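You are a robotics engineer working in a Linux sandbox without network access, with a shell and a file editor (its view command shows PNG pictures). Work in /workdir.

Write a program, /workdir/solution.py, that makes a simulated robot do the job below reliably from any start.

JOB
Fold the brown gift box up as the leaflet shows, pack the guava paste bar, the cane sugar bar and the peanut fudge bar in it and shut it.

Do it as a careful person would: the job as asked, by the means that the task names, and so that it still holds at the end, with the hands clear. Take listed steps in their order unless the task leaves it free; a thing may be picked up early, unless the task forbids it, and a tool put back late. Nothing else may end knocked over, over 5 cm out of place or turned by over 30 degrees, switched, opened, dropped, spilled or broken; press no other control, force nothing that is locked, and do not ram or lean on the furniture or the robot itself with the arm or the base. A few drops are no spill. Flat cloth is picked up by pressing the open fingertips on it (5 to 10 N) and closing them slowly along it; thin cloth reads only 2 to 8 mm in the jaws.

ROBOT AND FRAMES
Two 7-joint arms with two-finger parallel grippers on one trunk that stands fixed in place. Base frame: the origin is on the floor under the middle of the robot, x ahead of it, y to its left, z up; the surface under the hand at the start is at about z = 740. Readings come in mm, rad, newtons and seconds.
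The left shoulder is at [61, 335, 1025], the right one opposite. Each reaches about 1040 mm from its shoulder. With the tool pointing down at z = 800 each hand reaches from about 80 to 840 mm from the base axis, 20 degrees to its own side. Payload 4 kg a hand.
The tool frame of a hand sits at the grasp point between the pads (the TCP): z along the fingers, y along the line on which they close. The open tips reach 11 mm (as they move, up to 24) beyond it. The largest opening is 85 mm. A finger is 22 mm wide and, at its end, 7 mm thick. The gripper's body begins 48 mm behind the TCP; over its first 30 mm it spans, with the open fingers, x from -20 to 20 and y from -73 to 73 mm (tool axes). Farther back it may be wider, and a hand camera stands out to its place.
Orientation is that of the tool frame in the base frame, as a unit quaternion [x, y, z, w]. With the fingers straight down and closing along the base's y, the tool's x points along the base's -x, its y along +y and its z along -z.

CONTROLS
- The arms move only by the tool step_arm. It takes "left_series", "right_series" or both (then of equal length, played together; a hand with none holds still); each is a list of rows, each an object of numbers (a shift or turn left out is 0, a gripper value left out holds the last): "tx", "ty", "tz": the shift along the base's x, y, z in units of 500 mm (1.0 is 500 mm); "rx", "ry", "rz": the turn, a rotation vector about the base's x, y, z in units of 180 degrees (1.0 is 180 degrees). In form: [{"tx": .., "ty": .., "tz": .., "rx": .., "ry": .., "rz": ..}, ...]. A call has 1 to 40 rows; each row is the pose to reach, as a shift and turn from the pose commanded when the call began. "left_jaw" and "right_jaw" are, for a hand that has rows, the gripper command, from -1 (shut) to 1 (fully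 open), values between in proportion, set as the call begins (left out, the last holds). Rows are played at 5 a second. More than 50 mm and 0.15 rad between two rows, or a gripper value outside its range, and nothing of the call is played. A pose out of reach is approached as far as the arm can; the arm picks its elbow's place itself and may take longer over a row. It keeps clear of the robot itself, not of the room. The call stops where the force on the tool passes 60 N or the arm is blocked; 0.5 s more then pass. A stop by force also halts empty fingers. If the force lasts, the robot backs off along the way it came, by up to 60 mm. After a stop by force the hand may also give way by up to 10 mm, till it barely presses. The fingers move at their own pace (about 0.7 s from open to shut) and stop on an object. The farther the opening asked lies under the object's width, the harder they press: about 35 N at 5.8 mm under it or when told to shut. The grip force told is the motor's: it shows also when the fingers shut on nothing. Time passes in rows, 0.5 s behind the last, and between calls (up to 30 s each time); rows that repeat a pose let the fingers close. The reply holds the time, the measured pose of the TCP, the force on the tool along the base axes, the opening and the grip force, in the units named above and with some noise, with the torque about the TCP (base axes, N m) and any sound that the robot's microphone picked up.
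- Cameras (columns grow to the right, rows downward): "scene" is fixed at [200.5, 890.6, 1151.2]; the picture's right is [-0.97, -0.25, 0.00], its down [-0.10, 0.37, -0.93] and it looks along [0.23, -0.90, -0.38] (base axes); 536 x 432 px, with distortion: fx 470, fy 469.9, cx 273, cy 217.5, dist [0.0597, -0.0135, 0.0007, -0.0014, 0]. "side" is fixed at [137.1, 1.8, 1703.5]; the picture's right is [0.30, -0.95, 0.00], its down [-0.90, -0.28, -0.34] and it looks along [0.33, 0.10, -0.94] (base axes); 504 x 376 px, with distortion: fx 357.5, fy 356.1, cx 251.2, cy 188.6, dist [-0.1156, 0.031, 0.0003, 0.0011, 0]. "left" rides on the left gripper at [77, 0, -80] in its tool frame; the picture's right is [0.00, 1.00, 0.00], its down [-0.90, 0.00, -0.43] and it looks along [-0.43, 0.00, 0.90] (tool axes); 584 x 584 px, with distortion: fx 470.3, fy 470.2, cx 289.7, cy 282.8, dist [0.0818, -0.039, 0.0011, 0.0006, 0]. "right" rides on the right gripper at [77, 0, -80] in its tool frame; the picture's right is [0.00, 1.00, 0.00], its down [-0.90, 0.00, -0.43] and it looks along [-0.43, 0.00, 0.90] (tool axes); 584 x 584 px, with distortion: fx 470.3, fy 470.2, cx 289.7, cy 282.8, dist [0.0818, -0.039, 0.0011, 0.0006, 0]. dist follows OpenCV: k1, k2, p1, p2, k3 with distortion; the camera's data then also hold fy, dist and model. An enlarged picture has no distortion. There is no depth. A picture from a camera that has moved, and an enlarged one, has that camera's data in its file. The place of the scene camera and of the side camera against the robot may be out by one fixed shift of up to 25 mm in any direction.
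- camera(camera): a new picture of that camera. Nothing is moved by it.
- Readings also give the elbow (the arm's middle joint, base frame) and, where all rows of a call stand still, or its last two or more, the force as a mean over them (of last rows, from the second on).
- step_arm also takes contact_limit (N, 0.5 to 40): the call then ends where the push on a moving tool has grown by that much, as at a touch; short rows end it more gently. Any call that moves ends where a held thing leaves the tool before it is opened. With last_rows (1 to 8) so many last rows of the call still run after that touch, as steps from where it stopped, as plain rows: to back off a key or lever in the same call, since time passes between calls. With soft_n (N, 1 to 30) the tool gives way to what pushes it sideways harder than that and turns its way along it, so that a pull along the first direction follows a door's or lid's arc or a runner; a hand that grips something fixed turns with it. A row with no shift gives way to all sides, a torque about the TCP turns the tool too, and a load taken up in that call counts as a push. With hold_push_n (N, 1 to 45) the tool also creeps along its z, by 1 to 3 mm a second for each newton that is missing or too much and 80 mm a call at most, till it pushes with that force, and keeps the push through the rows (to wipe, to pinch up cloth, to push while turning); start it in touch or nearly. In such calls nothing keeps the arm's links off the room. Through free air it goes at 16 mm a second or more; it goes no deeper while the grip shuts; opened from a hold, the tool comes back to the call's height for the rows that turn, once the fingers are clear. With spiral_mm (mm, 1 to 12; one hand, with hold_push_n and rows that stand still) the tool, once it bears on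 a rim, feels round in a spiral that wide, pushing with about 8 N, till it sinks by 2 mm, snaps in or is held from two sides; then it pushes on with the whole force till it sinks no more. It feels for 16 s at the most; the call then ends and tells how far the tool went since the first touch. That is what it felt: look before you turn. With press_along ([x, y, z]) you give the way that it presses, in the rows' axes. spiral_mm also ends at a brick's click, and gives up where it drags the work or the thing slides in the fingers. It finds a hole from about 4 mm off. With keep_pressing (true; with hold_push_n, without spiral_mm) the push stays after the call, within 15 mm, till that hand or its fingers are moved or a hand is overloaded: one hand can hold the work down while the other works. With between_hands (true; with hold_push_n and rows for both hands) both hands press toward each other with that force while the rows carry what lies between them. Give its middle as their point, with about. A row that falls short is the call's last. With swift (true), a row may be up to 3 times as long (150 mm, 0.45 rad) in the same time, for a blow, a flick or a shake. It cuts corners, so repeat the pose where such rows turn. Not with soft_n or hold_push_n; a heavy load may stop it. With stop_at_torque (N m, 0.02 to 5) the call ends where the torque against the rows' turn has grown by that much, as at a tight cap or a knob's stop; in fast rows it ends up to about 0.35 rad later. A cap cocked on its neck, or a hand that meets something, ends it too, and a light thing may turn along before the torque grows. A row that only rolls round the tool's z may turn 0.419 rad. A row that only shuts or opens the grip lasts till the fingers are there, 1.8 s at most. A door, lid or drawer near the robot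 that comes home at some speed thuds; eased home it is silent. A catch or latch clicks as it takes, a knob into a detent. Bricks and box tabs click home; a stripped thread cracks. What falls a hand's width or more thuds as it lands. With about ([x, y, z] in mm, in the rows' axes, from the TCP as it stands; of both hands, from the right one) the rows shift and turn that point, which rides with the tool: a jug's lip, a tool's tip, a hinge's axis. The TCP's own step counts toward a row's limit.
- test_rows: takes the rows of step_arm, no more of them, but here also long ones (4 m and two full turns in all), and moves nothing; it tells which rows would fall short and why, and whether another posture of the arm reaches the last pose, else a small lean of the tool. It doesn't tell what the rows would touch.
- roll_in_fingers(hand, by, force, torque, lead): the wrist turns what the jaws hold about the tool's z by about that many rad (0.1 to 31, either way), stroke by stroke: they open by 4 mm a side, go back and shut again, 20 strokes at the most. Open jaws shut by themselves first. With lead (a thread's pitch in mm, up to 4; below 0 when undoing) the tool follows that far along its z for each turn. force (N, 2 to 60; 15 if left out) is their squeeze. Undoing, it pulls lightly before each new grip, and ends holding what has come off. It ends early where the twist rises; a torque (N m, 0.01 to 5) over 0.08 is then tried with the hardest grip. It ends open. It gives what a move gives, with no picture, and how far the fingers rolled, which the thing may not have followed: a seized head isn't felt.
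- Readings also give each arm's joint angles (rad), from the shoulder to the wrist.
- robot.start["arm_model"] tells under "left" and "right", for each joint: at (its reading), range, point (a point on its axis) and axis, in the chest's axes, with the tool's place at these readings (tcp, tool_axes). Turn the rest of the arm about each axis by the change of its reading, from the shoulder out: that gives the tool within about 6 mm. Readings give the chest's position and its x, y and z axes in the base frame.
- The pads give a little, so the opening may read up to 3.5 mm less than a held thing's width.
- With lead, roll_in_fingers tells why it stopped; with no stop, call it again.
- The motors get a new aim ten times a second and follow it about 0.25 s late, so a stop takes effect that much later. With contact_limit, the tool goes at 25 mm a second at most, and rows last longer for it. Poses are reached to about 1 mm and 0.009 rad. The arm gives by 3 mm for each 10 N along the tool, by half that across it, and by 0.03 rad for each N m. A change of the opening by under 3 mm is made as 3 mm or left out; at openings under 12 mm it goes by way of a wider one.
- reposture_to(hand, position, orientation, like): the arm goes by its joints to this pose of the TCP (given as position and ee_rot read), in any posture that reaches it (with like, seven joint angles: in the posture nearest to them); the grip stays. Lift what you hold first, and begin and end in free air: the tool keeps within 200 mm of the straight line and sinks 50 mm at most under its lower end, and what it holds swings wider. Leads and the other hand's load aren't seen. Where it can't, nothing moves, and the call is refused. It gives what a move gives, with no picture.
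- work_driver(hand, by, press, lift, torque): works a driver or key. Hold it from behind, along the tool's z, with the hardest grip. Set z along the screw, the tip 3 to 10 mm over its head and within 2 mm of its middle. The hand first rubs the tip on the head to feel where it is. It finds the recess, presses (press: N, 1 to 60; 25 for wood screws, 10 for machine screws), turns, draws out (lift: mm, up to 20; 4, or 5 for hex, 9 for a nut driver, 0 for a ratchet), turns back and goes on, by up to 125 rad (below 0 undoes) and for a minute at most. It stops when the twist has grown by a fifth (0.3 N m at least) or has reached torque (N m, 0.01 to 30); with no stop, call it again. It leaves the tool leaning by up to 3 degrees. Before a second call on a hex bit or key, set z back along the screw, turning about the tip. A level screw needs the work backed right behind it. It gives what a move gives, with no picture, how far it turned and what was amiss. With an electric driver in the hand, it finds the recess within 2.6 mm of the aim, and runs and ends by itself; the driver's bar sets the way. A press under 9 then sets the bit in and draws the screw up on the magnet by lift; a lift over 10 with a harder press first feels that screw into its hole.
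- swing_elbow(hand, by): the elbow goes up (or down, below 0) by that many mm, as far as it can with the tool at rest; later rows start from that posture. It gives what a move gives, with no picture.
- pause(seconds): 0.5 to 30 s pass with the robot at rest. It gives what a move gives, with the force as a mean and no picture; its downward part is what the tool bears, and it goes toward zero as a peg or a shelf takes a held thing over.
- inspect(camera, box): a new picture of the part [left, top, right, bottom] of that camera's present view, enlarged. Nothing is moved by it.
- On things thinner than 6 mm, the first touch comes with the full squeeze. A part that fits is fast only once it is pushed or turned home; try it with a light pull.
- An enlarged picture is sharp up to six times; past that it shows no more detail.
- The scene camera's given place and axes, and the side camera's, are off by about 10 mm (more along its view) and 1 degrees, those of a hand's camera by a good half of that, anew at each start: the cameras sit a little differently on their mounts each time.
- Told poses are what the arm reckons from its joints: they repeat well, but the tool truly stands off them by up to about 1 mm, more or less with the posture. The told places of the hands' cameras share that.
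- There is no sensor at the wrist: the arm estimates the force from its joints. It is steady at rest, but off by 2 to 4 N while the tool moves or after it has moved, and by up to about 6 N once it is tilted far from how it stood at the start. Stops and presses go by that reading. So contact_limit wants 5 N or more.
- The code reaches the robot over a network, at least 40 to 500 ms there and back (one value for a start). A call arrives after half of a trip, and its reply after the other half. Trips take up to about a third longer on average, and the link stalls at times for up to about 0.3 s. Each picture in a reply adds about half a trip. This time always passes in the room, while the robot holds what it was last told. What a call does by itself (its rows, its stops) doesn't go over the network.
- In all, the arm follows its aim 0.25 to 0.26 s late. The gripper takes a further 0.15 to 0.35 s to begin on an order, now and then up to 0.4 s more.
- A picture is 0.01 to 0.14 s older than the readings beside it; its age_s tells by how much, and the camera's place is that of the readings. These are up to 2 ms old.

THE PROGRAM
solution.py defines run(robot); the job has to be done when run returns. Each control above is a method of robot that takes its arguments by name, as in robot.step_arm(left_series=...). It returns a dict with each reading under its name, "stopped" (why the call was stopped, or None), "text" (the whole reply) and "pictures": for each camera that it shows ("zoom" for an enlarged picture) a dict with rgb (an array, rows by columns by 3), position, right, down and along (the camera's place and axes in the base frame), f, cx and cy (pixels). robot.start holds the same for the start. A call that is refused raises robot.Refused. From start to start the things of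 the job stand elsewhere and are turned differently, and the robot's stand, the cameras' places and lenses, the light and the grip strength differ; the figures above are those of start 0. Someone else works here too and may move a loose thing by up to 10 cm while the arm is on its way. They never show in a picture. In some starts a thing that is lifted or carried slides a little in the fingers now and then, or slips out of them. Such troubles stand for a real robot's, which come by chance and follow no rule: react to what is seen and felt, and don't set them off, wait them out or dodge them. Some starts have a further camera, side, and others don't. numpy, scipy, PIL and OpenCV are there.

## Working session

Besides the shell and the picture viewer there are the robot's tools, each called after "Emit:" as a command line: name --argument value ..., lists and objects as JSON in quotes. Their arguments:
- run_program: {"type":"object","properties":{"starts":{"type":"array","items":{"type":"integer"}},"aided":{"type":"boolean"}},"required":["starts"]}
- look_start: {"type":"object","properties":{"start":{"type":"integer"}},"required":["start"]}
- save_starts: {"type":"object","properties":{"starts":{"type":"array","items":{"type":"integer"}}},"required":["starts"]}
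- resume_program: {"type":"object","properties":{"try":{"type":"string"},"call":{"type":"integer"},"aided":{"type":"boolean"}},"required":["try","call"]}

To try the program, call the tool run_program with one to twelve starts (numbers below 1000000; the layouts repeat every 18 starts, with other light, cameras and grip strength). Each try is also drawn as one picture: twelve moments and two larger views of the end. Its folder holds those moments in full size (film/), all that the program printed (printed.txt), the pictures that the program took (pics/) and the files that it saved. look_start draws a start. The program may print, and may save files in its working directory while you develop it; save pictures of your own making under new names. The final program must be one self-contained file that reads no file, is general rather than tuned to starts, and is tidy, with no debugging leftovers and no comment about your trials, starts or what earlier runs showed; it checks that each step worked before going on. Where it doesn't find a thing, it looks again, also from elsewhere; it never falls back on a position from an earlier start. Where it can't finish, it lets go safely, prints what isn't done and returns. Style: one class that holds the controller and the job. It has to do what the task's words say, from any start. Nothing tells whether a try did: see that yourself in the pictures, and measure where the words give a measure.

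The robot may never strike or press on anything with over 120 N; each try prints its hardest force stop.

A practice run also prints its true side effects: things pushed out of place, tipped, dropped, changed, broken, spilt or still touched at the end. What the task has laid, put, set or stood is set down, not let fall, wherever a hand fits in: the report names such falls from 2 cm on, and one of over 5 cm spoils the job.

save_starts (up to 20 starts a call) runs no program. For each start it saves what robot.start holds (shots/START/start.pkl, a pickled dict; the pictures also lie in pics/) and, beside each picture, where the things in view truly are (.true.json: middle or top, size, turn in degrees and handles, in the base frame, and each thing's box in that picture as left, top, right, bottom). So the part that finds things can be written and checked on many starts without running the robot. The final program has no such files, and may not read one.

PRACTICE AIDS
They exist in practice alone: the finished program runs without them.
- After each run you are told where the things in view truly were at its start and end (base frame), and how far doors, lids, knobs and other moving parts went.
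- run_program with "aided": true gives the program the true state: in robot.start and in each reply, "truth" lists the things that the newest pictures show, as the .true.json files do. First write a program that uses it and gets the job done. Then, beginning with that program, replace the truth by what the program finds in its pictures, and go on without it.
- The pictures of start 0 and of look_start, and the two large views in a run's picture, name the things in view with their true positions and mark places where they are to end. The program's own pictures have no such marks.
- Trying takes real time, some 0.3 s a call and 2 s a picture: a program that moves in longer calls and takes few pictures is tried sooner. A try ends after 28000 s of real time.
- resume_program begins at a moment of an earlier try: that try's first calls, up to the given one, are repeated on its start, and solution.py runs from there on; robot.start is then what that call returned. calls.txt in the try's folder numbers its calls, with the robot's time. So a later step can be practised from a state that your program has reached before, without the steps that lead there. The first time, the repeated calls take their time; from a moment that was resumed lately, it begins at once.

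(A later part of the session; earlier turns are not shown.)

Emit:
run_program --starts '[919,921,922,924,926]' --aided true

```text
start 919: the program ran to its end; ended at 1381 s after 497 calls; force stops 0; side effects: none; picture: runs/049_start919/film.png
truly, at the start (base frame, mm): brown gift box middle [408.0, 7.0, 741.0], turned -119.0 degrees; guava paste bar middle [279.0, 274.0, 748.0], turned 77.0 degrees; brown gift box inside top [412.0, 5.0, 742.0], turned -119.0 degrees; cane sugar bar middle [508.0, 294.0, 748.0], turned -1.0 degrees; peanut fudge bar middle [556.0, -179.0, 750.0], turned -168.0 degrees; brown gift box right lid wing middle [511.0, -171.0, 741.0], turned to -0.0 degrees (shut 90.0, open 0.0); brown gift box lid middle [562.0, -77.0, 741.0], turned to -0.0 degrees (shut 90.0, open 0.0); brown gift box right back ear middle [430.0, -134.0, 741.0], turned to 0.0 degrees (shut 90.0, open 0.0); brown gift box tuck flap middle [635.0, -118.0, 741.0], turned to 0.0 degrees (shut 90.0, open 0.0); brown gift box back wall middle [486.0, -36.0, 741.0], turned to -0.0 degrees (shut 90.0, open 0.0); brown gift box right outer wall middle [349.0, -101.0, 741.0], turned to 0.0 degrees (shut 90.0, open 0.0); brown gift box right wall top middle [333.0, -131.0, 741.0], turned to -0.0 degrees (shut 90.0, open 0.0); brown gift box left lid wing middle [614.0, 16.0, 741.0], turned to 0.0 degrees (shut 90.0, open 0.0); brown gift box right inner wall middle [317.0, -161.0, 741.0], turned to -0.0 degrees (shut 90.0, open 0.0); brown gift box left back ear middle [538.0, 64.0, 741.0], turned to -0.0 degrees (shut 90.0, open 0.0); brown gift box right front ear middle [278.0, -51.0, 741.0], turned to 0.0 degrees (shut 90.0, open 0.0)
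truly, at the end (base frame, mm): brown gift box middle [430.0, 7.0, 741.0], turned -89.0 degrees; guava paste bar middle [435.0, -42.0, 751.0], turned 1.0 degrees; brown gift box inside top [434.0, 7.0, 742.0], turned -89.0 degrees; cane sugar bar middle [435.0, 131.0, 748.0], turned -179.0 degrees; peanut fudge bar middle [626.0, -275.0, 748.0], turned -168.0 degrees; brown gift box left lid wing middle [483.0, 115.0, 861.0], turned to 0.1 degrees (shut 90.0, open 0.0); brown gift box right lid wing middle [489.0, -98.0, 861.0], turned to 0.1 degrees (shut 90.0, open 0.0); brown gift box left wall top middle [428.0, 96.0, 805.0], turned to 97.1 degrees (shut 90.0, open 0.0); brown gift box right wall top middle [432.0, -82.0, 805.0], turned to 88.4 degrees (shut 90.0, open 0.0); brown gift box left outer wall middle [428.0, 98.0, 773.0], turned to 89.6 degrees (shut 90.0, open 0.0); brown gift box tuck flap middle [485.0, 8.0, 944.0], turned to -0.2 degrees (shut 90.0, open 0.0); brown gift box left back ear middle [459.0, 96.0, 772.0], turned to 89.5 degrees (shut 90.0, open 0.0); brown gift box left inner wall middle [428.0, 93.0, 773.0], turned to 83.3 degrees (shut 90.0, open 0.0); brown gift box left front ear middle [397.0, 95.0, 771.0], turned to 89.5 degrees (shut 90.0, open 0.0); brown gift box right outer wall middle [432.0, -84.0, 773.0], turned to 89.6 degrees (shut 90.0, open 0.0); brown gift box right front ear middle [401.0, -83.0, 771.0], turned to 89.5 degrees (shut 90.0, open 0.0)
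truly, parts that move: brown gift box right lid wing turns from 90 (shut) to 0 (open) degrees: -0 at the start, -0 to 0.1 on the way, 0.1 at the end; brown gift box lid turns from 90 (shut) to 0 (open) degrees: -0 at the start, -0.2 to 3.5 on the way, 1.3 at the end; brown gift box right back ear turns from 90 (shut) to 0 (open) degrees: 0 at the start, -21.6 to 154 on the way, 89.5 at the end; brown gift box tuck flap turns from 90 (shut) to 0 (open) degrees: 0 at the start, -28.9 to 82.5 on the way, -0.2 at the end; brown gift box back wall turns from 90 (shut) to 0 (open) degrees: -0 at the start, -0 to 149.6 on the way, 89.4 at the end; brown gift box right outer wall turns from 90 (shut) to 0 (open) degrees: 0 at the start, 0 to 90.4 on the way, 89.6 at the end; brown gift box right wall top turns from 90 (shut) to 0 (open) degrees: -0 at the start, -0.3 to 103.5 on the way, 88.4 at the end; brown gift box left lid wing turns from 90 (shut) to 0 (open) degrees: 0 at the start, 0 to 0.1 on the way, 0.1 at the end
Trouble: the bar is not in the fingers
step 12 call 410
Trouble: the cane sugar bar is not to be seen
step 12 call 460
Trouble: the cane sugar bar is not to be seen
step 12 call 497
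Not done: pack the cane sugar bar, pack the peanut fudge bar, fold the right wing, fold the left wing, shut the lid
END bw=89 fw=90 lbe=90 lfe=90 liw=83 low=90 lwt=97 lw=0 lid=1 rbe=90 rfe=90 riw=91 row=90 rwt=88 rw=0 tuck=-0 guav[49,2,11] cane[-123,6,8] pean[287,188,8]

start 921: the program ran to its end; ended at 1397 s after 524 calls; force stops 0; side effects: none; picture: runs/049_start921/film.png
truly, at the start (base frame, mm): brown gift box middle [433.0, 9.0, 741.0], turned -140.0 degrees; guava paste bar middle [383.0, 243.0, 748.0], turned -67.0 degrees; brown gift box inside top [436.0, 6.0, 742.0], turned -140.0 degrees; cane sugar bar middle [535.0, 375.0, 748.0], turned 8.0 degrees; peanut fudge bar middle [601.0, -332.0, 748.0], turned -149.0 degrees; brown gift box lid middle [547.0, -124.0, 741.0], turned to -0.0 degrees (shut 90.0, open 0.0); brown gift box back wall middle [490.0, -58.0, 741.0], turned to -0.0 degrees (shut 90.0, open 0.0); brown gift box right lid wing middle [466.0, -194.0, 741.0], turned to 0.0 degrees (shut 90.0, open 0.0); brown gift box tuck flap middle [601.0, -188.0, 741.0], turned to -0.0 degrees (shut 90.0, open 0.0); brown gift box left lid wing middle [628.0, -56.0, 741.0], turned to 0.0 degrees (shut 90.0, open 0.0); brown gift box right back ear middle [403.0, -130.0, 741.0], turned to 0.0 degrees (shut 90.0, open 0.0); brown gift box left back ear middle [576.0, 16.0, 741.0], turned to 0.0 degrees (shut 90.0, open 0.0); brown gift box right outer wall middle [340.0, -71.0, 741.0], turned to -0.0 degrees (shut 90.0, open 0.0); brown gift box left outer wall middle [527.0, 89.0, 741.0], turned to -0.0 degrees (shut 90.0, open 0.0); brown gift box right wall top middle [314.0, -93.0, 741.0], turned to -0.0 degrees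 (shut 90.0, open 0.0); brown gift box left wall top middle [553.0, 111.0, 741.0], turned to 0.0 degrees (shut 90.0, open 0.0)
truly, at the end (base frame, mm): brown gift box middle [431.0, -150.0, 741.0], turned 1.0 degrees; guava paste bar middle [478.0, -143.0, 750.0], turned -90.0 degrees; brown gift box inside top [431.0, -146.0, 742.0], turned 1.0 degrees; peanut fudge bar middle [431.0, -147.0, 750.0], turned 90.0 degrees; brown gift box front wall middle [432.0, -206.0, 773.0], turned to 89.4 degrees (shut 90.0, open 0.0); brown gift box tuck flap middle [432.0, -204.0, 772.0], turned to 88.3 degrees (shut 90.0, open 0.0); brown gift box lid middle [431.0, -150.0, 803.0], turned to 91.3 degrees (shut 90.0, open 0.0); brown gift box left wall top middle [342.0, -151.0, 805.0], turned to 88.3 degrees (shut 90.0, open 0.0); brown gift box right wall top middle [520.0, -149.0, 805.0], turned to 88.3 degrees (shut 90.0, open 0.0); brown gift box left front ear middle [343.0, -182.0, 772.0], turned to 89.7 degrees (shut 90.0, open 0.0); brown gift box right front ear middle [520.0, -180.0, 772.0], turned to 89.5 degrees (shut 90.0, open 0.0); brown gift box left lid wing middle [351.0, -151.0, 779.0], turned to 95.7 degrees (shut 90.0, open 0.0); brown gift box right lid wing middle [512.0, -149.0, 779.0], turned to 94.9 degrees (shut 90.0, open 0.0); brown gift box left inner wall middle [345.0, -151.0, 774.0], turned to 91.1 degrees (shut 90.0, open 0.0); brown gift box left outer wall middle [340.0, -151.0, 773.0], turned to 89.6 degrees (shut 90.0, open 0.0); brown gift box right inner wall middle [517.0, -149.0, 774.0], turned to 91.1 degrees (shut 90.0, open 0.0)
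truly, parts that move: brown gift box lid turns from 90 (shut) to 0 (open) degrees: -0 at the start, -3.3 to 91.3 on the way, 91.3 at the end; brown gift box back wall turns from 90 (shut) to 0 (open) degrees: -0 at the start, -0 to 148.6 on the way, 90.9 at the end; brown gift box right lid wing turns from 90 (shut) to 0 (open) degrees: 0 at the start, 0 to 159.1 on the way, 94.9 at the end; brown gift box tuck flap turns from 90 (shut) to 0 (open) degrees: -0 at the start, -27.7 to 114.2 on the way, 88.3 at the end; brown gift box left lid wing turns from 90 (shut) to 0 (open) degrees: 0 at the start, 0 to 161 on the way, 95.7 at the end; brown gift box right back ear turns from 90 (shut) to 0 (open) degrees: 0 at the start, -18.9 to 152.9 on the way, 89.5 at the end; brown gift box left back ear turns from 90 (shut) to 0 (open) degrees: 0 at the start, -18.9 to 152.5 on the way, 89.5 at the end; brown gift box right outer wall turns from 90 (shut) to 0 (open) degrees: -0 at the start, -0 to 90.4 on the way, 89.6 at the end
The box is folded, packed and shut.
END bw=91 fw=89 lbe=90 lfe=90 liw=91 low=90 lwt=88 lw=96 lid=91 rbe=90 rfe=90 riw=91 row=90 rwt=88 rw=95 tuck=88 guav[45,7,10] cane[-48,6,10] pean[-2,3,10]

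start 922: the program ran to its end; ended at 1453 s after 522 calls; force stops 0; side effects: none; picture: runs/049_start922/film.png
truly, at the start (base frame, mm): brown gift box middle [469.0, 84.0, 741.0], turned -84.0 degrees; guava paste bar middle [533.0, 437.0, 748.0], turned -59.0 degrees; brown gift box inside top [473.0, 84.0, 742.0], turned -84.0 degrees; cane sugar bar middle [674.0, 326.0, 748.0], turned -114.0 degrees; peanut fudge bar middle [521.0, -186.0, 748.0], turned 47.0 degrees; brown gift box right inner wall middle [490.0, -106.0, 741.0], turned to 0.0 degrees (shut 90.0, open 0.0); brown gift box right wall top middle [486.0, -72.0, 741.0], turned to 0.0 degrees (shut 90.0, open 0.0); brown gift box right outer wall middle [483.0, -38.0, 741.0], turned to -0.0 degrees (shut 90.0, open 0.0); brown gift box right back ear middle [567.0, -19.0, 741.0], turned to 0.0 degrees (shut 90.0, open 0.0); brown gift box left inner wall middle [447.0, 274.0, 741.0], turned to 0.0 degrees (shut 90.0, open 0.0); brown gift box right front ear middle [396.0, -38.0, 741.0], turned to -0.0 degrees (shut 90.0, open 0.0); brown gift box left wall top middle [451.0, 240.0, 741.0], turned to 0.0 degrees (shut 90.0, open 0.0); brown gift box right lid wing middle [655.0, -2.0, 741.0], turned to 0.0 degrees (shut 90.0, open 0.0); brown gift box left back ear middle [542.0, 206.0, 741.0], turned to 0.0 degrees (shut 90.0, open 0.0); brown gift box left outer wall middle [455.0, 206.0, 741.0], turned to -0.0 degrees (shut 90.0, open 0.0); brown gift box back wall middle [556.0, 94.0, 741.0], turned to -0.0 degrees (shut 90.0, open 0.0)
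truly, at the end (base frame, mm): brown gift box middle [465.0, -149.0, 741.0], turned 1.0 degrees; guava paste bar middle [513.0, -147.0, 750.0], turned -89.0 degrees; brown gift box inside top [465.0, -145.0, 742.0], turned 1.0 degrees; cane sugar bar middle [417.0, -150.0, 750.0], turned -91.0 degrees; peanut fudge bar middle [465.0, -148.0, 750.0], turned -89.0 degrees; brown gift box front wall middle [466.0, -205.0, 773.0], turned to 89.4 degrees (shut 90.0, open 0.0); brown gift box tuck flap middle [466.0, -203.0, 772.0], turned to 88.3 degrees (shut 90.0, open 0.0); brown gift box left wall top middle [376.0, -150.0, 805.0], turned to 89.0 degrees (shut 90.0, open 0.0); brown gift box lid middle [465.0, -149.0, 803.0], turned to 91.3 degrees (shut 90.0, open 0.0); brown gift box left front ear middle [377.0, -182.0, 772.0], turned to 89.6 degrees (shut 90.0, open 0.0); brown gift box left lid wing middle [385.0, -150.0, 779.0], turned to 95.6 degrees (shut 90.0, open 0.0); brown gift box right wall top middle [554.0, -148.0, 805.0], turned to 88.4 degrees (shut 90.0, open 0.0); brown gift box right front ear middle [554.0, -179.0, 772.0], turned to 89.5 degrees (shut 90.0, open 0.0); brown gift box left inner wall middle [379.0, -150.0, 774.0], turned to 90.3 degrees (shut 90.0, open 0.0); brown gift box left outer wall middle [374.0, -150.0, 773.0], turned to 89.6 degrees (shut 90.0, open 0.0); brown gift box right lid wing middle [545.0, -148.0, 779.0], turned to 94.6 degrees (shut 90.0, open 0.0)
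truly, parts that move: brown gift box right inner wall turns from 90 (shut) to 0 (open) degrees: 0 at the start, 0 to 104.4 on the way, 90.9 at the end; brown gift box right wall top turns from 90 (shut) to 0 (open) degrees: 0 at the start, -0.2 to 103.5 on the way, 88.4 at the end; brown gift box right outer wall turns from 90 (shut) to 0 (open) degrees: -0 at the start, -0 to 90.4 on the way, 89.6 at the end; brown gift box right back ear turns from 90 (shut) to 0 (open) degrees: 0 at the start, -19 to 151 on the way, 89.5 at the end; brown gift box left inner wall turns from 90 (shut) to 0 (open) degrees: 0 at the start, 0 to 105.2 on the way, 90.3 at the end; brown gift box right front ear turns from 90 (shut) to 0 (open) degrees: -0 at the start, -11 to 153.8 on the way, 89.5 at the end; brown gift box left wall top turns from 90 (shut) to 0 (open) degrees: 0 at the start, 0 to 103.7 on the way, 89 at the end; brown gift box right lid wing turns from 90 (shut) to 0 (open) degrees: 0 at the start, 0 to 159.3 on the way, 94.6 at the end
The box is folded, packed and shut.
END bw=91 fw=89 lbe=90 lfe=90 liw=90 low=90 lwt=89 lw=96 lid=91 rbe=90 rfe=90 riw=91 row=90 rwt=88 rw=95 tuck=88 guav[48,1,10] cane[-48,0,10] pean[0,1,10]

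start 924: the program ran to its end; ended at 1578 s after 565 calls; force stops 0; side effects: none; picture: runs/049_start924/film.png
truly, at the start (base frame, mm): brown gift box middle [399.0, -31.0, 741.0], turned -52.0 degrees; guava paste bar middle [387.0, 266.0, 748.0], turned 117.0 degrees; brown gift box inside top [402.0, -29.0, 742.0], turned -52.0 degrees; cane sugar bar middle [589.0, 334.0, 748.0], turned -52.0 degrees; peanut fudge bar middle [433.0, -323.0, 748.0], turned 74.0 degrees; brown gift box left lid wing middle [473.0, 161.0, 741.0], turned to 0.0 degrees (shut 90.0, open 0.0); brown gift box tuck flap middle [604.0, 127.0, 741.0], turned to -0.0 degrees (shut 90.0, open 0.0); brown gift box right outer wall middle [474.0, -129.0, 741.0], turned to -0.0 degrees (shut 90.0, open 0.0); brown gift box right front ear middle [400.0, -174.0, 741.0], turned to -0.0 degrees (shut 90.0, open 0.0); brown gift box right wall top middle [495.0, -156.0, 741.0], turned to 0.0 degrees (shut 90.0, open 0.0); brown gift box right inner wall middle [516.0, -183.0, 741.0], turned to 0.0 degrees (shut 90.0, open 0.0); brown gift box right back ear middle [537.0, -68.0, 741.0], turned to 0.0 degrees (shut 90.0, open 0.0); brown gift box front wall middle [330.0, -85.0, 741.0], turned to 0.0 degrees (shut 90.0, open 0.0); brown gift box lid middle [538.0, 75.0, 741.0], turned to -0.0 degrees (shut 90.0, open 0.0); brown gift box left back ear middle [398.0, 111.0, 741.0], turned to 0.0 degrees (shut 90.0, open 0.0); brown gift box back wall middle [469.0, 23.0, 741.0], turned to -0.0 degrees (shut 90.0, open 0.0)
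truly, at the end (base frame, mm): brown gift box middle [400.0, -135.0, 741.0], turned -67.0 degrees; guava paste bar middle [421.0, -174.0, 750.0], turned 24.0 degrees; brown gift box inside top [404.0, -134.0, 742.0], turned -67.0 degrees; cane sugar bar middle [432.0, 48.0, 748.0], turned 1.0 degrees; peanut fudge bar middle [402.0, -133.0, 750.0], turned -157.0 degrees; brown gift box right lid wing middle [462.0, -197.0, 861.0], turned to 94.0 degrees (shut 90.0, open 0.0); brown gift box right wall top middle [436.0, -217.0, 805.0], turned to 88.5 degrees (shut 90.0, open 0.0); brown gift box tuck flap middle [452.0, -113.0, 944.0], turned to 0.5 degrees (shut 90.0, open 0.0); brown gift box right front ear middle [407.0, -229.0, 771.0], turned to 89.5 degrees (shut 90.0, open 0.0); brown gift box right outer wall middle [437.0, -219.0, 773.0], turned to 89.6 degrees (shut 90.0, open 0.0); brown gift box right inner wall middle [435.0, -214.0, 774.0], turned to 90.9 degrees (shut 90.0, open 0.0); brown gift box right back ear middle [465.0, -204.0, 771.0], turned to 89.5 degrees (shut 90.0, open 0.0); brown gift box lid middle [452.0, -113.0, 860.0], turned to -0.1 degrees (shut 90.0, open 0.0); brown gift box front wall middle [349.0, -158.0, 773.0], turned to 89.9 degrees (shut 90.0, open 0.0); brown gift box back wall middle [452.0, -113.0, 773.0], turned to 89.8 degrees (shut 90.0, open 0.0); brown gift box left lid wing middle [398.0, -49.0, 861.0], turned to 94.9 degrees (shut 90.0, open 0.0)
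truly, parts that move: brown gift box left lid wing turns from 90 (shut) to 0 (open) degrees: 0 at the start, 0 to 160.3 on the way, 94.9 at the end; brown gift box tuck flap turns from 90 (shut) to 0 (open) degrees: -0 at the start, -27.8 to 84.3 on the way, 0.5 at the end; brown gift box right outer wall turns from 90 (shut) to 0 (open) degrees: -0 at the start, -0 to 90.4 on the way, 89.6 at the end; brown gift box right front ear turns from 90 (shut) to 0 (open) degrees: -0 at the start, -11.4 to 154.1 on the way, 89.5 at the end; brown gift box right wall top turns from 90 (shut) to 0 (open) degrees: 0 at the start, -0.3 to 103.5 on the way, 88.5 at the end; brown gift box right inner wall turns from 90 (shut) to 0 (open) degrees: 0 at the start, 0 to 105.3 on the way, 90.9 at the end; brown gift box right back ear turns from 90 (shut) to 0 (open) degrees: 0 at the start, -18.4 to 153.6 on the way, 89.5 at the end; brown gift box front wall turns from 90 (shut) to 0 (open) degrees: 0 at the start, 0 to 146.4 on the way, 89.9 at the end
Trouble: the bar is not in the fingers
step 12 call 416
REACH 508 ['left hand out of reach,approached as far as the arm can: row 7 (row 7: joint 4,7 at its end (1 is at the shoulder); short by 21.0 mm and 0.035 rad)'] [[-0.34,1.073,-1.382,2.529,-0.679,-0.775,3.053],[0.293,0.41,-0.236,1.639,0.106,1.103,-1.714]]
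Trouble: a pose is out of reach
step 15 call 515
REACH 533 ['left hand out of reach,approached as far as the arm can: row 7 (row 7: joint 4,7 at its end (1 is at the shoulder); short by 21.0 mm and 0.035 rad)'] [[-0.344,1.082,-1.386,2.532,-0.672,-0.789,3.053],[0.29,0.417,-0.237,1.627,0.106,1.114,-1.716]]
Trouble: a pose is out of reach
step 15 call 540
REACH 558 ['left hand out of reach,approached as far as the arm can: row 7 (row 7: joint 4,7 at its end (1 is at the shoulder); short by 19.0 mm and 0.0 rad)'] [[-0.351,1.051,-1.358,2.531,-0.642,-0.752,3.063],[0.298,0.417,-0.229,1.628,0.105,1.105,-1.716]]
Trouble: a pose is out of reach
step 15 call 565
Not done: fold the left wing, shut the lid
END bw=90 fw=90 lbe=90 lfe=90 liw=91 low=90 lwt=89 lw=95 lid=-0 rbe=90 rfe=90 riw=91 row=90 rwt=88 rw=94 tuck=0 guav[43,6,10] cane[-157,104,8] pean[-2,5,10]

start 926: the program ran to its end; ended at 1476 s after 537 calls; force stops 0; side effects: none; picture: runs/049_start926/film.png
truly, at the start (base frame, mm): brown gift box middle [449.0, 46.0, 741.0], turned -91.0 degrees; guava paste bar middle [551.0, 311.0, 748.0], turned -66.0 degrees; brown gift box inside top [453.0, 46.0, 742.0], turned -91.0 degrees; cane sugar bar middle [671.0, 189.0, 750.0], turned 176.0 degrees; peanut fudge bar middle [488.0, -398.0, 748.0], turned 123.0 degrees; brown gift box right back ear middle [534.0, -69.0, 741.0], turned to 0.0 degrees (shut 90.0, open 0.0); brown gift box right inner wall middle [447.0, -145.0, 741.0], turned to -0.0 degrees (shut 90.0, open 0.0); brown gift box right wall top middle [447.0, -112.0, 741.0], turned to -0.0 degrees (shut 90.0, open 0.0); brown gift box right outer wall middle [447.0, -77.0, 741.0], turned to -0.0 degrees (shut 90.0,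 open 0.0); brown gift box right lid wing middle [624.0, -63.0, 741.0], turned to 0.0 degrees (shut 90.0, open 0.0); brown gift box left inner wall middle [451.0, 237.0, 741.0], turned to 0.0 degrees (shut 90.0, open 0.0); brown gift box back wall middle [537.0, 45.0, 741.0], turned to -0.0 degrees (shut 90.0, open 0.0); brown gift box right front ear middle [361.0, -66.0, 741.0], turned to -0.0 degrees (shut 90.0, open 0.0); brown gift box left wall top middle [451.0, 203.0, 741.0], turned to 0.0 degrees (shut 90.0, open 0.0); brown gift box lid middle [624.0, 44.0, 741.0], turned to -0.0 degrees (shut 90.0, open 0.0); brown gift box left outer wall middle [450.0, 169.0, 741.0], turned to 0.0 degrees (shut 90.0, open 0.0)
truly, at the end (base frame, mm): brown gift box middle [467.0, -150.0, 741.0], turned 0.0 degrees; guava paste bar middle [514.0, -147.0, 750.0], turned -89.0 degrees; brown gift box inside top [467.0, -146.0, 742.0], turned 0.0 degrees; cane sugar bar middle [420.0, -147.0, 750.0], turned 90.0 degrees; peanut fudge bar middle [465.0, -147.0, 750.0], turned -90.0 degrees; brown gift box front wall middle [467.0, -206.0, 773.0], turned to 89.7 degrees (shut 90.0, open 0.0); brown gift box tuck flap middle [467.0, -204.0, 772.0], turned to 88.1 degrees (shut 90.0, open 0.0); brown gift box left wall top middle [378.0, -150.0, 805.0], turned to 89.0 degrees (shut 90.0, open 0.0); brown gift box lid middle [467.0, -149.0, 803.0], turned to 91.5 degrees (shut 90.0, open 0.0); brown gift box left front ear middle [379.0, -182.0, 771.0], turned to 89.6 degrees (shut 90.0, open 0.0); brown gift box left lid wing middle [387.0, -150.0, 779.0], turned to 95.8 degrees (shut 90.0, open 0.0); brown gift box right wall top middle [556.0, -149.0, 805.0], turned to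 88.3 degrees (shut 90.0, open 0.0); brown gift box right front ear middle [556.0, -180.0, 771.0], turned to 89.5 degrees (shut 90.0, open 0.0); brown gift box left inner wall middle [381.0, -150.0, 774.0], turned to 90.4 degrees (shut 90.0, open 0.0); brown gift box left outer wall middle [376.0, -150.0, 773.0], turned to 89.6 degrees (shut 90.0, open 0.0); brown gift box right lid wing middle [547.0, -149.0, 779.0], turned to 95.2 degrees (shut 90.0, open 0.0)
truly, parts that move: brown gift box right back ear turns from 90 (shut) to 0 (open) degrees: 0 at the start, -20.2 to 152.2 on the way, 89.5 at the end; brown gift box right inner wall turns from 90 (shut) to 0 (open) degrees: -0 at the start, -0 to 104.5 on the way, 91.1 at the end; brown gift box right wall top turns from 90 (shut) to 0 (open) degrees: -0 at the start, -0.3 to 103.7 on the way, 88.3 at the end; brown gift box right outer wall turns from 90 (shut) to 0 (open) degrees: -0 at the start, -0 to 90.4 on the way, 89.6 at the end; brown gift box right lid wing turns from 90 (shut) to 0 (open) degrees: 0 at the start, 0 to 159.8 on the way, 95.2 at the end; brown gift box left inner wall turns from 90 (shut) to 0 (open) degrees: 0 at the start, 0 to 105.8 on the way, 90.4 at the end; brown gift box back wall turns from 90 (shut) to 0 (open) degrees: -0 at the start, -0 to 149.1 on the way, 90.7 at the end; brown gift box right front ear turns from 90 (shut) to 0 (open) degrees: -0 at the start, -11.1 to 155.6 on the way, 89.5 at the end
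The box is folded, packed and shut.
END bw=91 fw=90 lbe=90 lfe=90 liw=90 low=90 lwt=89 lw=96 lid=92 rbe=90 rfe=90 riw=91 row=90 rwt=88 rw=95 tuck=88 guav[47,2,10] cane[-47,3,10] pean[-2,2,10]
```

```bash
cd /workdir; for s in 919 924; do echo "### $s"; sed -n '/^== 12/,/^== 14/p' runs/049_start$s/marks.txt | grep -v "\] fit 0.9" | cut -c1-170; done; grep -h "held\[" runs/049_*/marks.txt | sed 's/.*\] \([a-z]*\).* \(held[^ ]* t[0-9]*\).*/\1 \2/' | sort | uniq -c | sort -k2,2 -k1,1nr | awk '{printf "%s:%s%s%s ",$1,$2,$3,$4}'; cat > w/pk.py <<'EOF'
import json,sys,glob
d=glob.glob('/workdir/runs/'+sys.argv[1].replace('_','_start'))[0]; a,b=int(sys.argv[2]),int(sys.argv[3]); h=sys.argv[4]; key=sys.argv[5]
for e in map(json.loads,open(d+'/log.jsonl')):
    if a<=e['n']<=b:
        r=e['r']; T=[t for t in r.get('truth') or [] if key in t['name'] or t['name']=='brown gift box']
        print(e['n'],e['name'][:5],len(e['k'].get(h+'_series',[])),r.get('time'),r.get(h+'_position'),r.get(h+'_opening'),r.get(h+'_gripper_force'),(r.get('stopped') or '')[:70],[x[:40] for x in e['extra'] if 'heard' in x],*[(t['name'][:4],*map(int,t['centre']),int(t['yaw']),int(t['tilt'])) for t in T])
EOF
echo; python3 w/pk.py 049_919 400 408 left sugar; python3 w/pk.py 049_924 406 440 left sugar
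```

```text
### 919
== 12 pack cane sugar bar call 396 t1133
[398] bar cane sugar bar [549.4,375.5,-0.7] 0.85 
     err +2.4 +0.5 +0.3
[401] grip 2.0 17.4 [-373,115,4] f[0,1,-1] o40 box+1-2+0/-0 
[402] bar 17.2 [-373,115,26] f[-1,-1,-2] o40 box+1-2+0/-0 held[-9,0,20] t0 
[410] FAILED  STOP stopped in row 31 (left hand): the held thing left the tool;
== 12 pack cane sugar bar call 410 t1170
     at [431.0,1.0,-90.0] err -0.7 +1.7 +0.2
[420] bar cane sugar bar [0.0,-800.0,0.0] 0.00 
[431] bar cane sugar bar [435.3,131.5,1.4] 0.84 
     err +0.3 +0.5 +0.4
[433] bar cane sugar bar [476.6,137.7,112.4] 0.15 liw=83 lwt=97 lid=2 tuck=-0
[444] bar cane sugar bar [435.6,129.3,0.8] 0.66 lid=1
[454] bar cane sugar bar [480.0,140.0,70.0] 0.00 
[460] FAILED 
== 12 pack cane sugar bar call 460 t1295
     at [432.0,7.0,-89.0] err -0.4 +1.7 +0.3 lwt 92/97 liw 91/83
[470] bar cane sugar bar [459.9,131.6,1.3] 0.31 
[481] bar cane sugar bar [435.5,129.0,0.8] 0.60 
[491] bar cane sugar bar [491.8,141.3,68.7] 0.01 
[497] FAILED 
END bw=89 fw=90 lbe=90 lfe=90 liw=83 low=90 lwt=97 lw=0 lid=1 rbe=90 rfe=90 riw=91 row=90 rwt=88 rw=0 tuck=-0 guav[49,2,11] cane[-123,6,8] pean[287,188,8]
### 924
== 12 pack cane sugar bar call 402 t1088
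[404] bar cane sugar bar [590.0,335.2,127.9] 0.84 
     err +1.0 +1.2 -0.1
[407] grip 2.0 3.3 [-339,156,3] f[0,-1,1] o40 box-1+1+0/+0 
[408] bar 3.4 [-339,156,25] f[1,0,-2] o40 box-1+1+0/+0 held[-6,-1,18] t0 
[416] FAILED  STOP stopped in row 24 (left hand): the held thing left the tool;
== 12 pack cane sugar bar call 416 t1126
     at [430.0,0.0,-90.0] err +1.5 -0.5 -0.1 lbe 95/90 rwt 93/88 rbe 95/90
[426] bar cane sugar bar [0.0,-800.0,0.0] 0.00 
[437] bar cane sugar bar [431.5,204.1,-1.6] 0.69 
     err -0.5 +3.1 -0.6
[439] bar cane sugar bar [431.8,202.5,-1.0] 0.91 
     err -0.2 +1.5 +0.0
[442] grip 2.0 3.4 [-202,-5,3] f[1,-1,2] o40 box-2+1+0/+0 
[443] bar 3.2 [-202,-4,25] f[1,-1,-2] o40 box-2+1+0/+0 held[-5,0,19] t0 
[444] carried [-48,6,18] f[1,0,0] o40 box+140-39+0/+24 held[-5,0,19] t16 bw=90 lw=2 lid=2
[445] down [-47,7,17] f[1,-1,1] o40 box+141-38+0/+24 held[-6,0,19] t15 
[456] fit 0.00 
     at [391.0,-140.0,-66.0] err -0.3 +0.1 -0.3 lbe 95/90 rwt 93/88 rbe 95/90
== 13 pack peanut fudge bar call 456 t1233
[458] bar peanut fudge bar [425.5,-440.9,75.6] 0.58 
     err +0.5 -0.9 +0.6
[461] grip 2.6 3.1 [293,-92,4] f[0,-2,1] o40 box+0-0+0/+0 
[462] bar 4.3 [292,-92,26] f[-1,-2,-1] o39 box+0-0+0/+0 held[-5,1,19] t1 
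[463] carried [-1,7,18] f[0,-2,0] o39 box+0-0+0/+0 held[-7,0,19] t0 
[464] down [-1,8,17] f[0,-3,1] o39 box+0-0+0/+0 held[-6,1,19] t0 
     at [391.0,-140.0,-66.0] err +0.1 -0.6 -0.5 lbe 95/90 rwt 93/88 rbe 95/90
== 14 fold_wing right call 475 t1286
6:oheld[-5,0,19]t0 6:oheld[-6,0,19]t0 5:oheld[-6,0,20]t0 5:oheld[-7,0,19]t0 3:oheld[-5,1,19]t0 3:oheld[-6,0,18]t4 3:oheld[-6,1,19]t0 2:oheld[-10,0,18]t0 2:oheld[-3,-1,19]t0 2:oheld[-5,0,17]t0 2:oheld[-5,0,19]t2 2:oheld[-6,0,19]t15 2:oheld[-8,0,18]t0 2:oheld[-8,0,19]t0 2:oheld[-8,0,20]t0 2:oheld[-9,0,19]t0 2:oheld[-9,0,20]t0 1:oheld[-4,-1,19]t0 1:oheld[-4,-1,19]t15 1:oheld[-4,0,19]t15 1:oheld[-4,0,20]t0 1:oheld[-5,-1,17]t0 1:oheld[-5,0,19]t16 1:oheld[-5,1,19]t1 1:oheld[-6,-1,17]t12 1:oheld[-6,-1,18]t0 1:oheld[-6,-1,19]t16 1:oheld[-6,0,18]t0 1:oheld[-6,0,19]t16 1:oheld[-6,0,19]t2 1:oheld[-6,0,20]t15 1:oheld[-6,0,20]t2 1:oheld[-7,-1,19]t0 1:oheld[-7,0,17]t11 1:oheld[-7,0,18]t0 1:oheld[-7,0,18]t11 1:oheld[-7,0,19]t16 1:oheld[-7,0,19]t2 1:oheld[-7,0,20]t10 1:oheld[-7,0,22]t16 1:oheld[-8,0,24]t4 1:oheld[-9,0,18]t0 1:oheld[-9,0,18]t10 1:oheld[-9,0,19]t15 1:oheld[-9,0,19]t16 1:oheld[-9,0,20]t15 
400 step_ 5 1141.0 [555.2, 374.0, 767.0] 60.5 0.1  [] ('brow', 429, 0, 741, -90, 0) ('cane', 547, 375, 748, -1, 0)
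401 step_ 6 1143.6 [555.3, 374.1, 767.5] 40.0 17.4  [] ('brow', 429, 0, 741, -90, 0) ('cane', 546, 374, 749, -1, 0)
402 step_ 1 1144.6 [555.7, 374.3, 789.6] 40.0 17.2  [] ('brow', 429, 0, 741, -90, 0) ('cane', 547, 374, 770, -1, 0)
403 step_ 37 1151.5 [427.2, 84.9, 842.1] 37.6 0.0 stopped in row 31 (left hand): the held thing left the tool; the comma [] ('brow', 429, 0, 741, -90, 0) ('cane', 435, 131, 748, -179, 0)
404 step_ 1 1153.0 [427.0, 84.7, 842.1] 57.6 0.0  [] ('brow', 429, 0, 741, -90, 0) ('cane', 435, 131, 748, -179, 0)
405 step_ 2 1154.2 [427.0, 85.4, 902.6] 57.6 0.0  [] ('brow', 429, 0, 741, -90, 0) ('cane', 435, 131, 748, -179, 0)
406 step_ 4 1155.8 [426.8, 85.2, 1040.5] 57.6 0.0  [] ('brow', 429, 0, 741, -90, 0) ('cane', 435, 131, 748, -179, 0)
407 repos 0 1166.4 [429.8, 419.1, 1059.8] 57.6 0.1  [] ('brow', 429, 0, 741, -90, 0) ('cane', 435, 131, 748, -179, 0)
408 step_ 0 1167.4 [429.9, 419.1, 1059.8] 57.6 0.0  [] ('brow', 429, 0, 741, -90, 0) ('cane', 435, 131, 748, -179, 0)
406 step_ 5 1096.1 [593.8, 331.1, 767.3] 60.4 0.1  [] ('brow', 431, 2, 741, -90, 0) ('cane', 589, 334, 748, -52, 0)
407 step_ 6 1102.7 [593.9, 331.1, 767.3] 39.9 3.3  [] ('brow', 431, 2, 741, -90, 0) ('cane', 590, 336, 749, -52, 0)
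408 step_ 1 1103.5 [593.4, 330.7, 789.2] 39.9 3.4  [] ('brow', 431, 2, 741, -90, 0) ('cane', 590, 336, 771, -52, 0)
409 step_ 31 1108.6 [427.2, 142.5, 841.9] 38.4 0.1 stopped in row 24 (left hand): the held thing left the tool; the comma [] ('brow', 431, 2, 741, -90, 0) ('cane', 432, 201, 748, 179, 0)
410 step_ 1 1109.8 [427.1, 142.3, 841.8] 58.5 0.0  [] ('brow', 431, 2, 741, -90, 0) ('cane', 432, 201, 748, 179, 0)
411 step_ 2 1110.9 [426.9, 142.2, 901.8] 58.5 0.0  [] ('brow', 431, 2, 741, -90, 0) ('cane', 432, 201, 748, 179, 0)
412 step_ 4 1112.5 [426.6, 142.7, 1040.5] 58.5 0.1  [] ('brow', 431, 2, 741, -90, 0) ('cane', 432, 201, 748, 179, 0)
413 repos 0 1123.2 [429.7, 420.3, 1059.7] 58.5 0.1  [] ('brow', 431, 2, 741, -90, 0) ('cane', 432, 201, 748, 179, 0)
414 step_ 0 1124.0 [429.8, 420.2, 1059.6] 58.5 0.0  [] ('brow', 431, 2, 741, -90, 0) ('cane', 432, 201, 748, 179, 0)
415 step_ 0 1125.0 [429.7, 420.2, 1059.7] 58.5 0.1  [] ('brow', 431, 2, 741, -90, 0) ('cane', 432, 201, 748, 179, 0)
416 repos 0 1126.3 [429.7, 420.2, 1059.6] 58.5 0.1  [] ('brow', 431, 2, 741, -90, 0) ('cane', 432, 201, 748, 179, 0)
417 repos 0 1127.1 [429.7, 420.2, 1059.7] 58.5 0.0  [] ('brow', 431, 2, 741, -90, 0) ('cane', 432, 201, 748, 179, 0)
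418 repos 0 1128.0 [429.7, 420.2, 1059.6] 58.5 0.1  [] ('brow', 431, 2, 741, -90, 0) ('cane', 432, 201, 748, 179, 0)
419 step_ 10 1130.6 [433.6, 95.2, 1070.4] 85.1 0.0  [] ('brow', 431, 2, 741, -90, 0) ('cane', 432, 201, 748, 179, 0)
420 camer 0 None None None None  [] ('brow', 431, 2, 741, -90, 0) ('cane', 432, 201, 748, 179, 0)
421 repos 0 1134.1 [430.3, 420.4, 1060.0] 85.1 0.1  [] ('brow', 431, 2, 741, -90, 0) ('cane', 432, 201, 748, 179, 0)
422 step_ 0 1136.7 [430.4, 420.1, 1059.9] 85.1 0.1  [] ('brow', 431, 2, 741, -90, 0) ('cane', 432, 201, 748, 179, 0)
423 camer 0 None None None None  [] ('brow', 431, 2, 741, -90, 0) ('cane', 432, 201, 748, 179, 0)
424 repos 0 1140.1 [430.5, 420.0, 1059.8] 85.1 0.0  [] ('brow', 431, 2, 741, -90, 0) ('cane', 432, 201, 748, 179, 0)
425 step_ 21 1145.6 [593.4, 329.7, 802.2] 85.1 0.0  [] ('brow', 431, 2, 741, -90, 0) ('cane', 432, 201, 748, 179, 0)
426 camer 0 None None None None  [] ('brow', 431, 2, 741, -90, 0) ('cane', 432, 201, 748, 179, 0)
427 step_ 6 1148.3 [594.1, 330.2, 1038.6] 85.1 0.0  [] ('brow', 431, 2, 741, -90, 0) ('cane', 432, 201, 748, 179, 0)
428 repos 0 1155.1 [430.1, 420.1, 1059.0] 85.1 0.1  [] ('brow', 431, 2, 741, -90, 0) ('cane', 432, 201, 748, 179, 0)
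429 step_ 5 1156.7 [399.8, 394.9, 1140.2] 85.1 0.1  [] ('brow', 431, 2, 741, -90, 0) ('cane', 432, 201, 748, 179, 0)
430 camer 0 None None None None  [] ('brow', 431, 2, 741, -90, 0) ('cane', 432, 201, 748, 179, 0)
431 step_ 8 1159.8 [620.2, 369.1, 1081.3] 85.1 0.1  [] ('brow', 431, 2, 741, -90, 0) ('cane', 432, 201, 748, 179, 0)
432 camer 0 None None None None  [] ('brow', 431, 2, 741, -90, 0) ('cane', 432, 201, 748, 179, 0)
433 step_ 25 1165.6 [429.7, 415.2, 1141.2] 85.1 0.0  [] ('brow', 431, 2, 741, -90, 0) ('cane', 432, 201, 748, 179, 0)
434 camer 0 None None None None  [] ('brow', 431, 2, 741, -90, 0) ('cane', 432, 201, 748, 179, 0)
435 step_ 9 1168.1 [638.5, 362.8, 1080.8] 85.1 0.0  [] ('brow', 431, 2, 741, -90, 0) ('cane', 432, 201, 748, 179, 0)
436 camer 0 None None None None  [] ('brow', 431, 2, 741, -90, 0) ('cane', 432, 201, 748, 179, 0)
437 repos 0 1179.7 [430.1, 420.1, 1060.5] 85.1 0.0  [] ('brow', 431, 2, 741, -90, 0) ('cane', 432, 201, 748, 179, 0)
438 step_ 15 1183.3 [436.9, 204.3, 802.1] 85.1 0.0  [] ('brow', 431, 2, 741, -90, 0) ('cane', 432, 201, 748, 179, 0)
439 camer 0 None None None None  [] ('brow', 431, 2, 741, -90, 0) ('cane', 432, 201, 748, 179, 0)
440 step_ 2 1185.0 [437.5, 202.6, 789.9] 60.4 0.1  [] ('brow', 431, 2, 741, -90, 0) ('cane', 432, 201, 748, 179, 0)
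```

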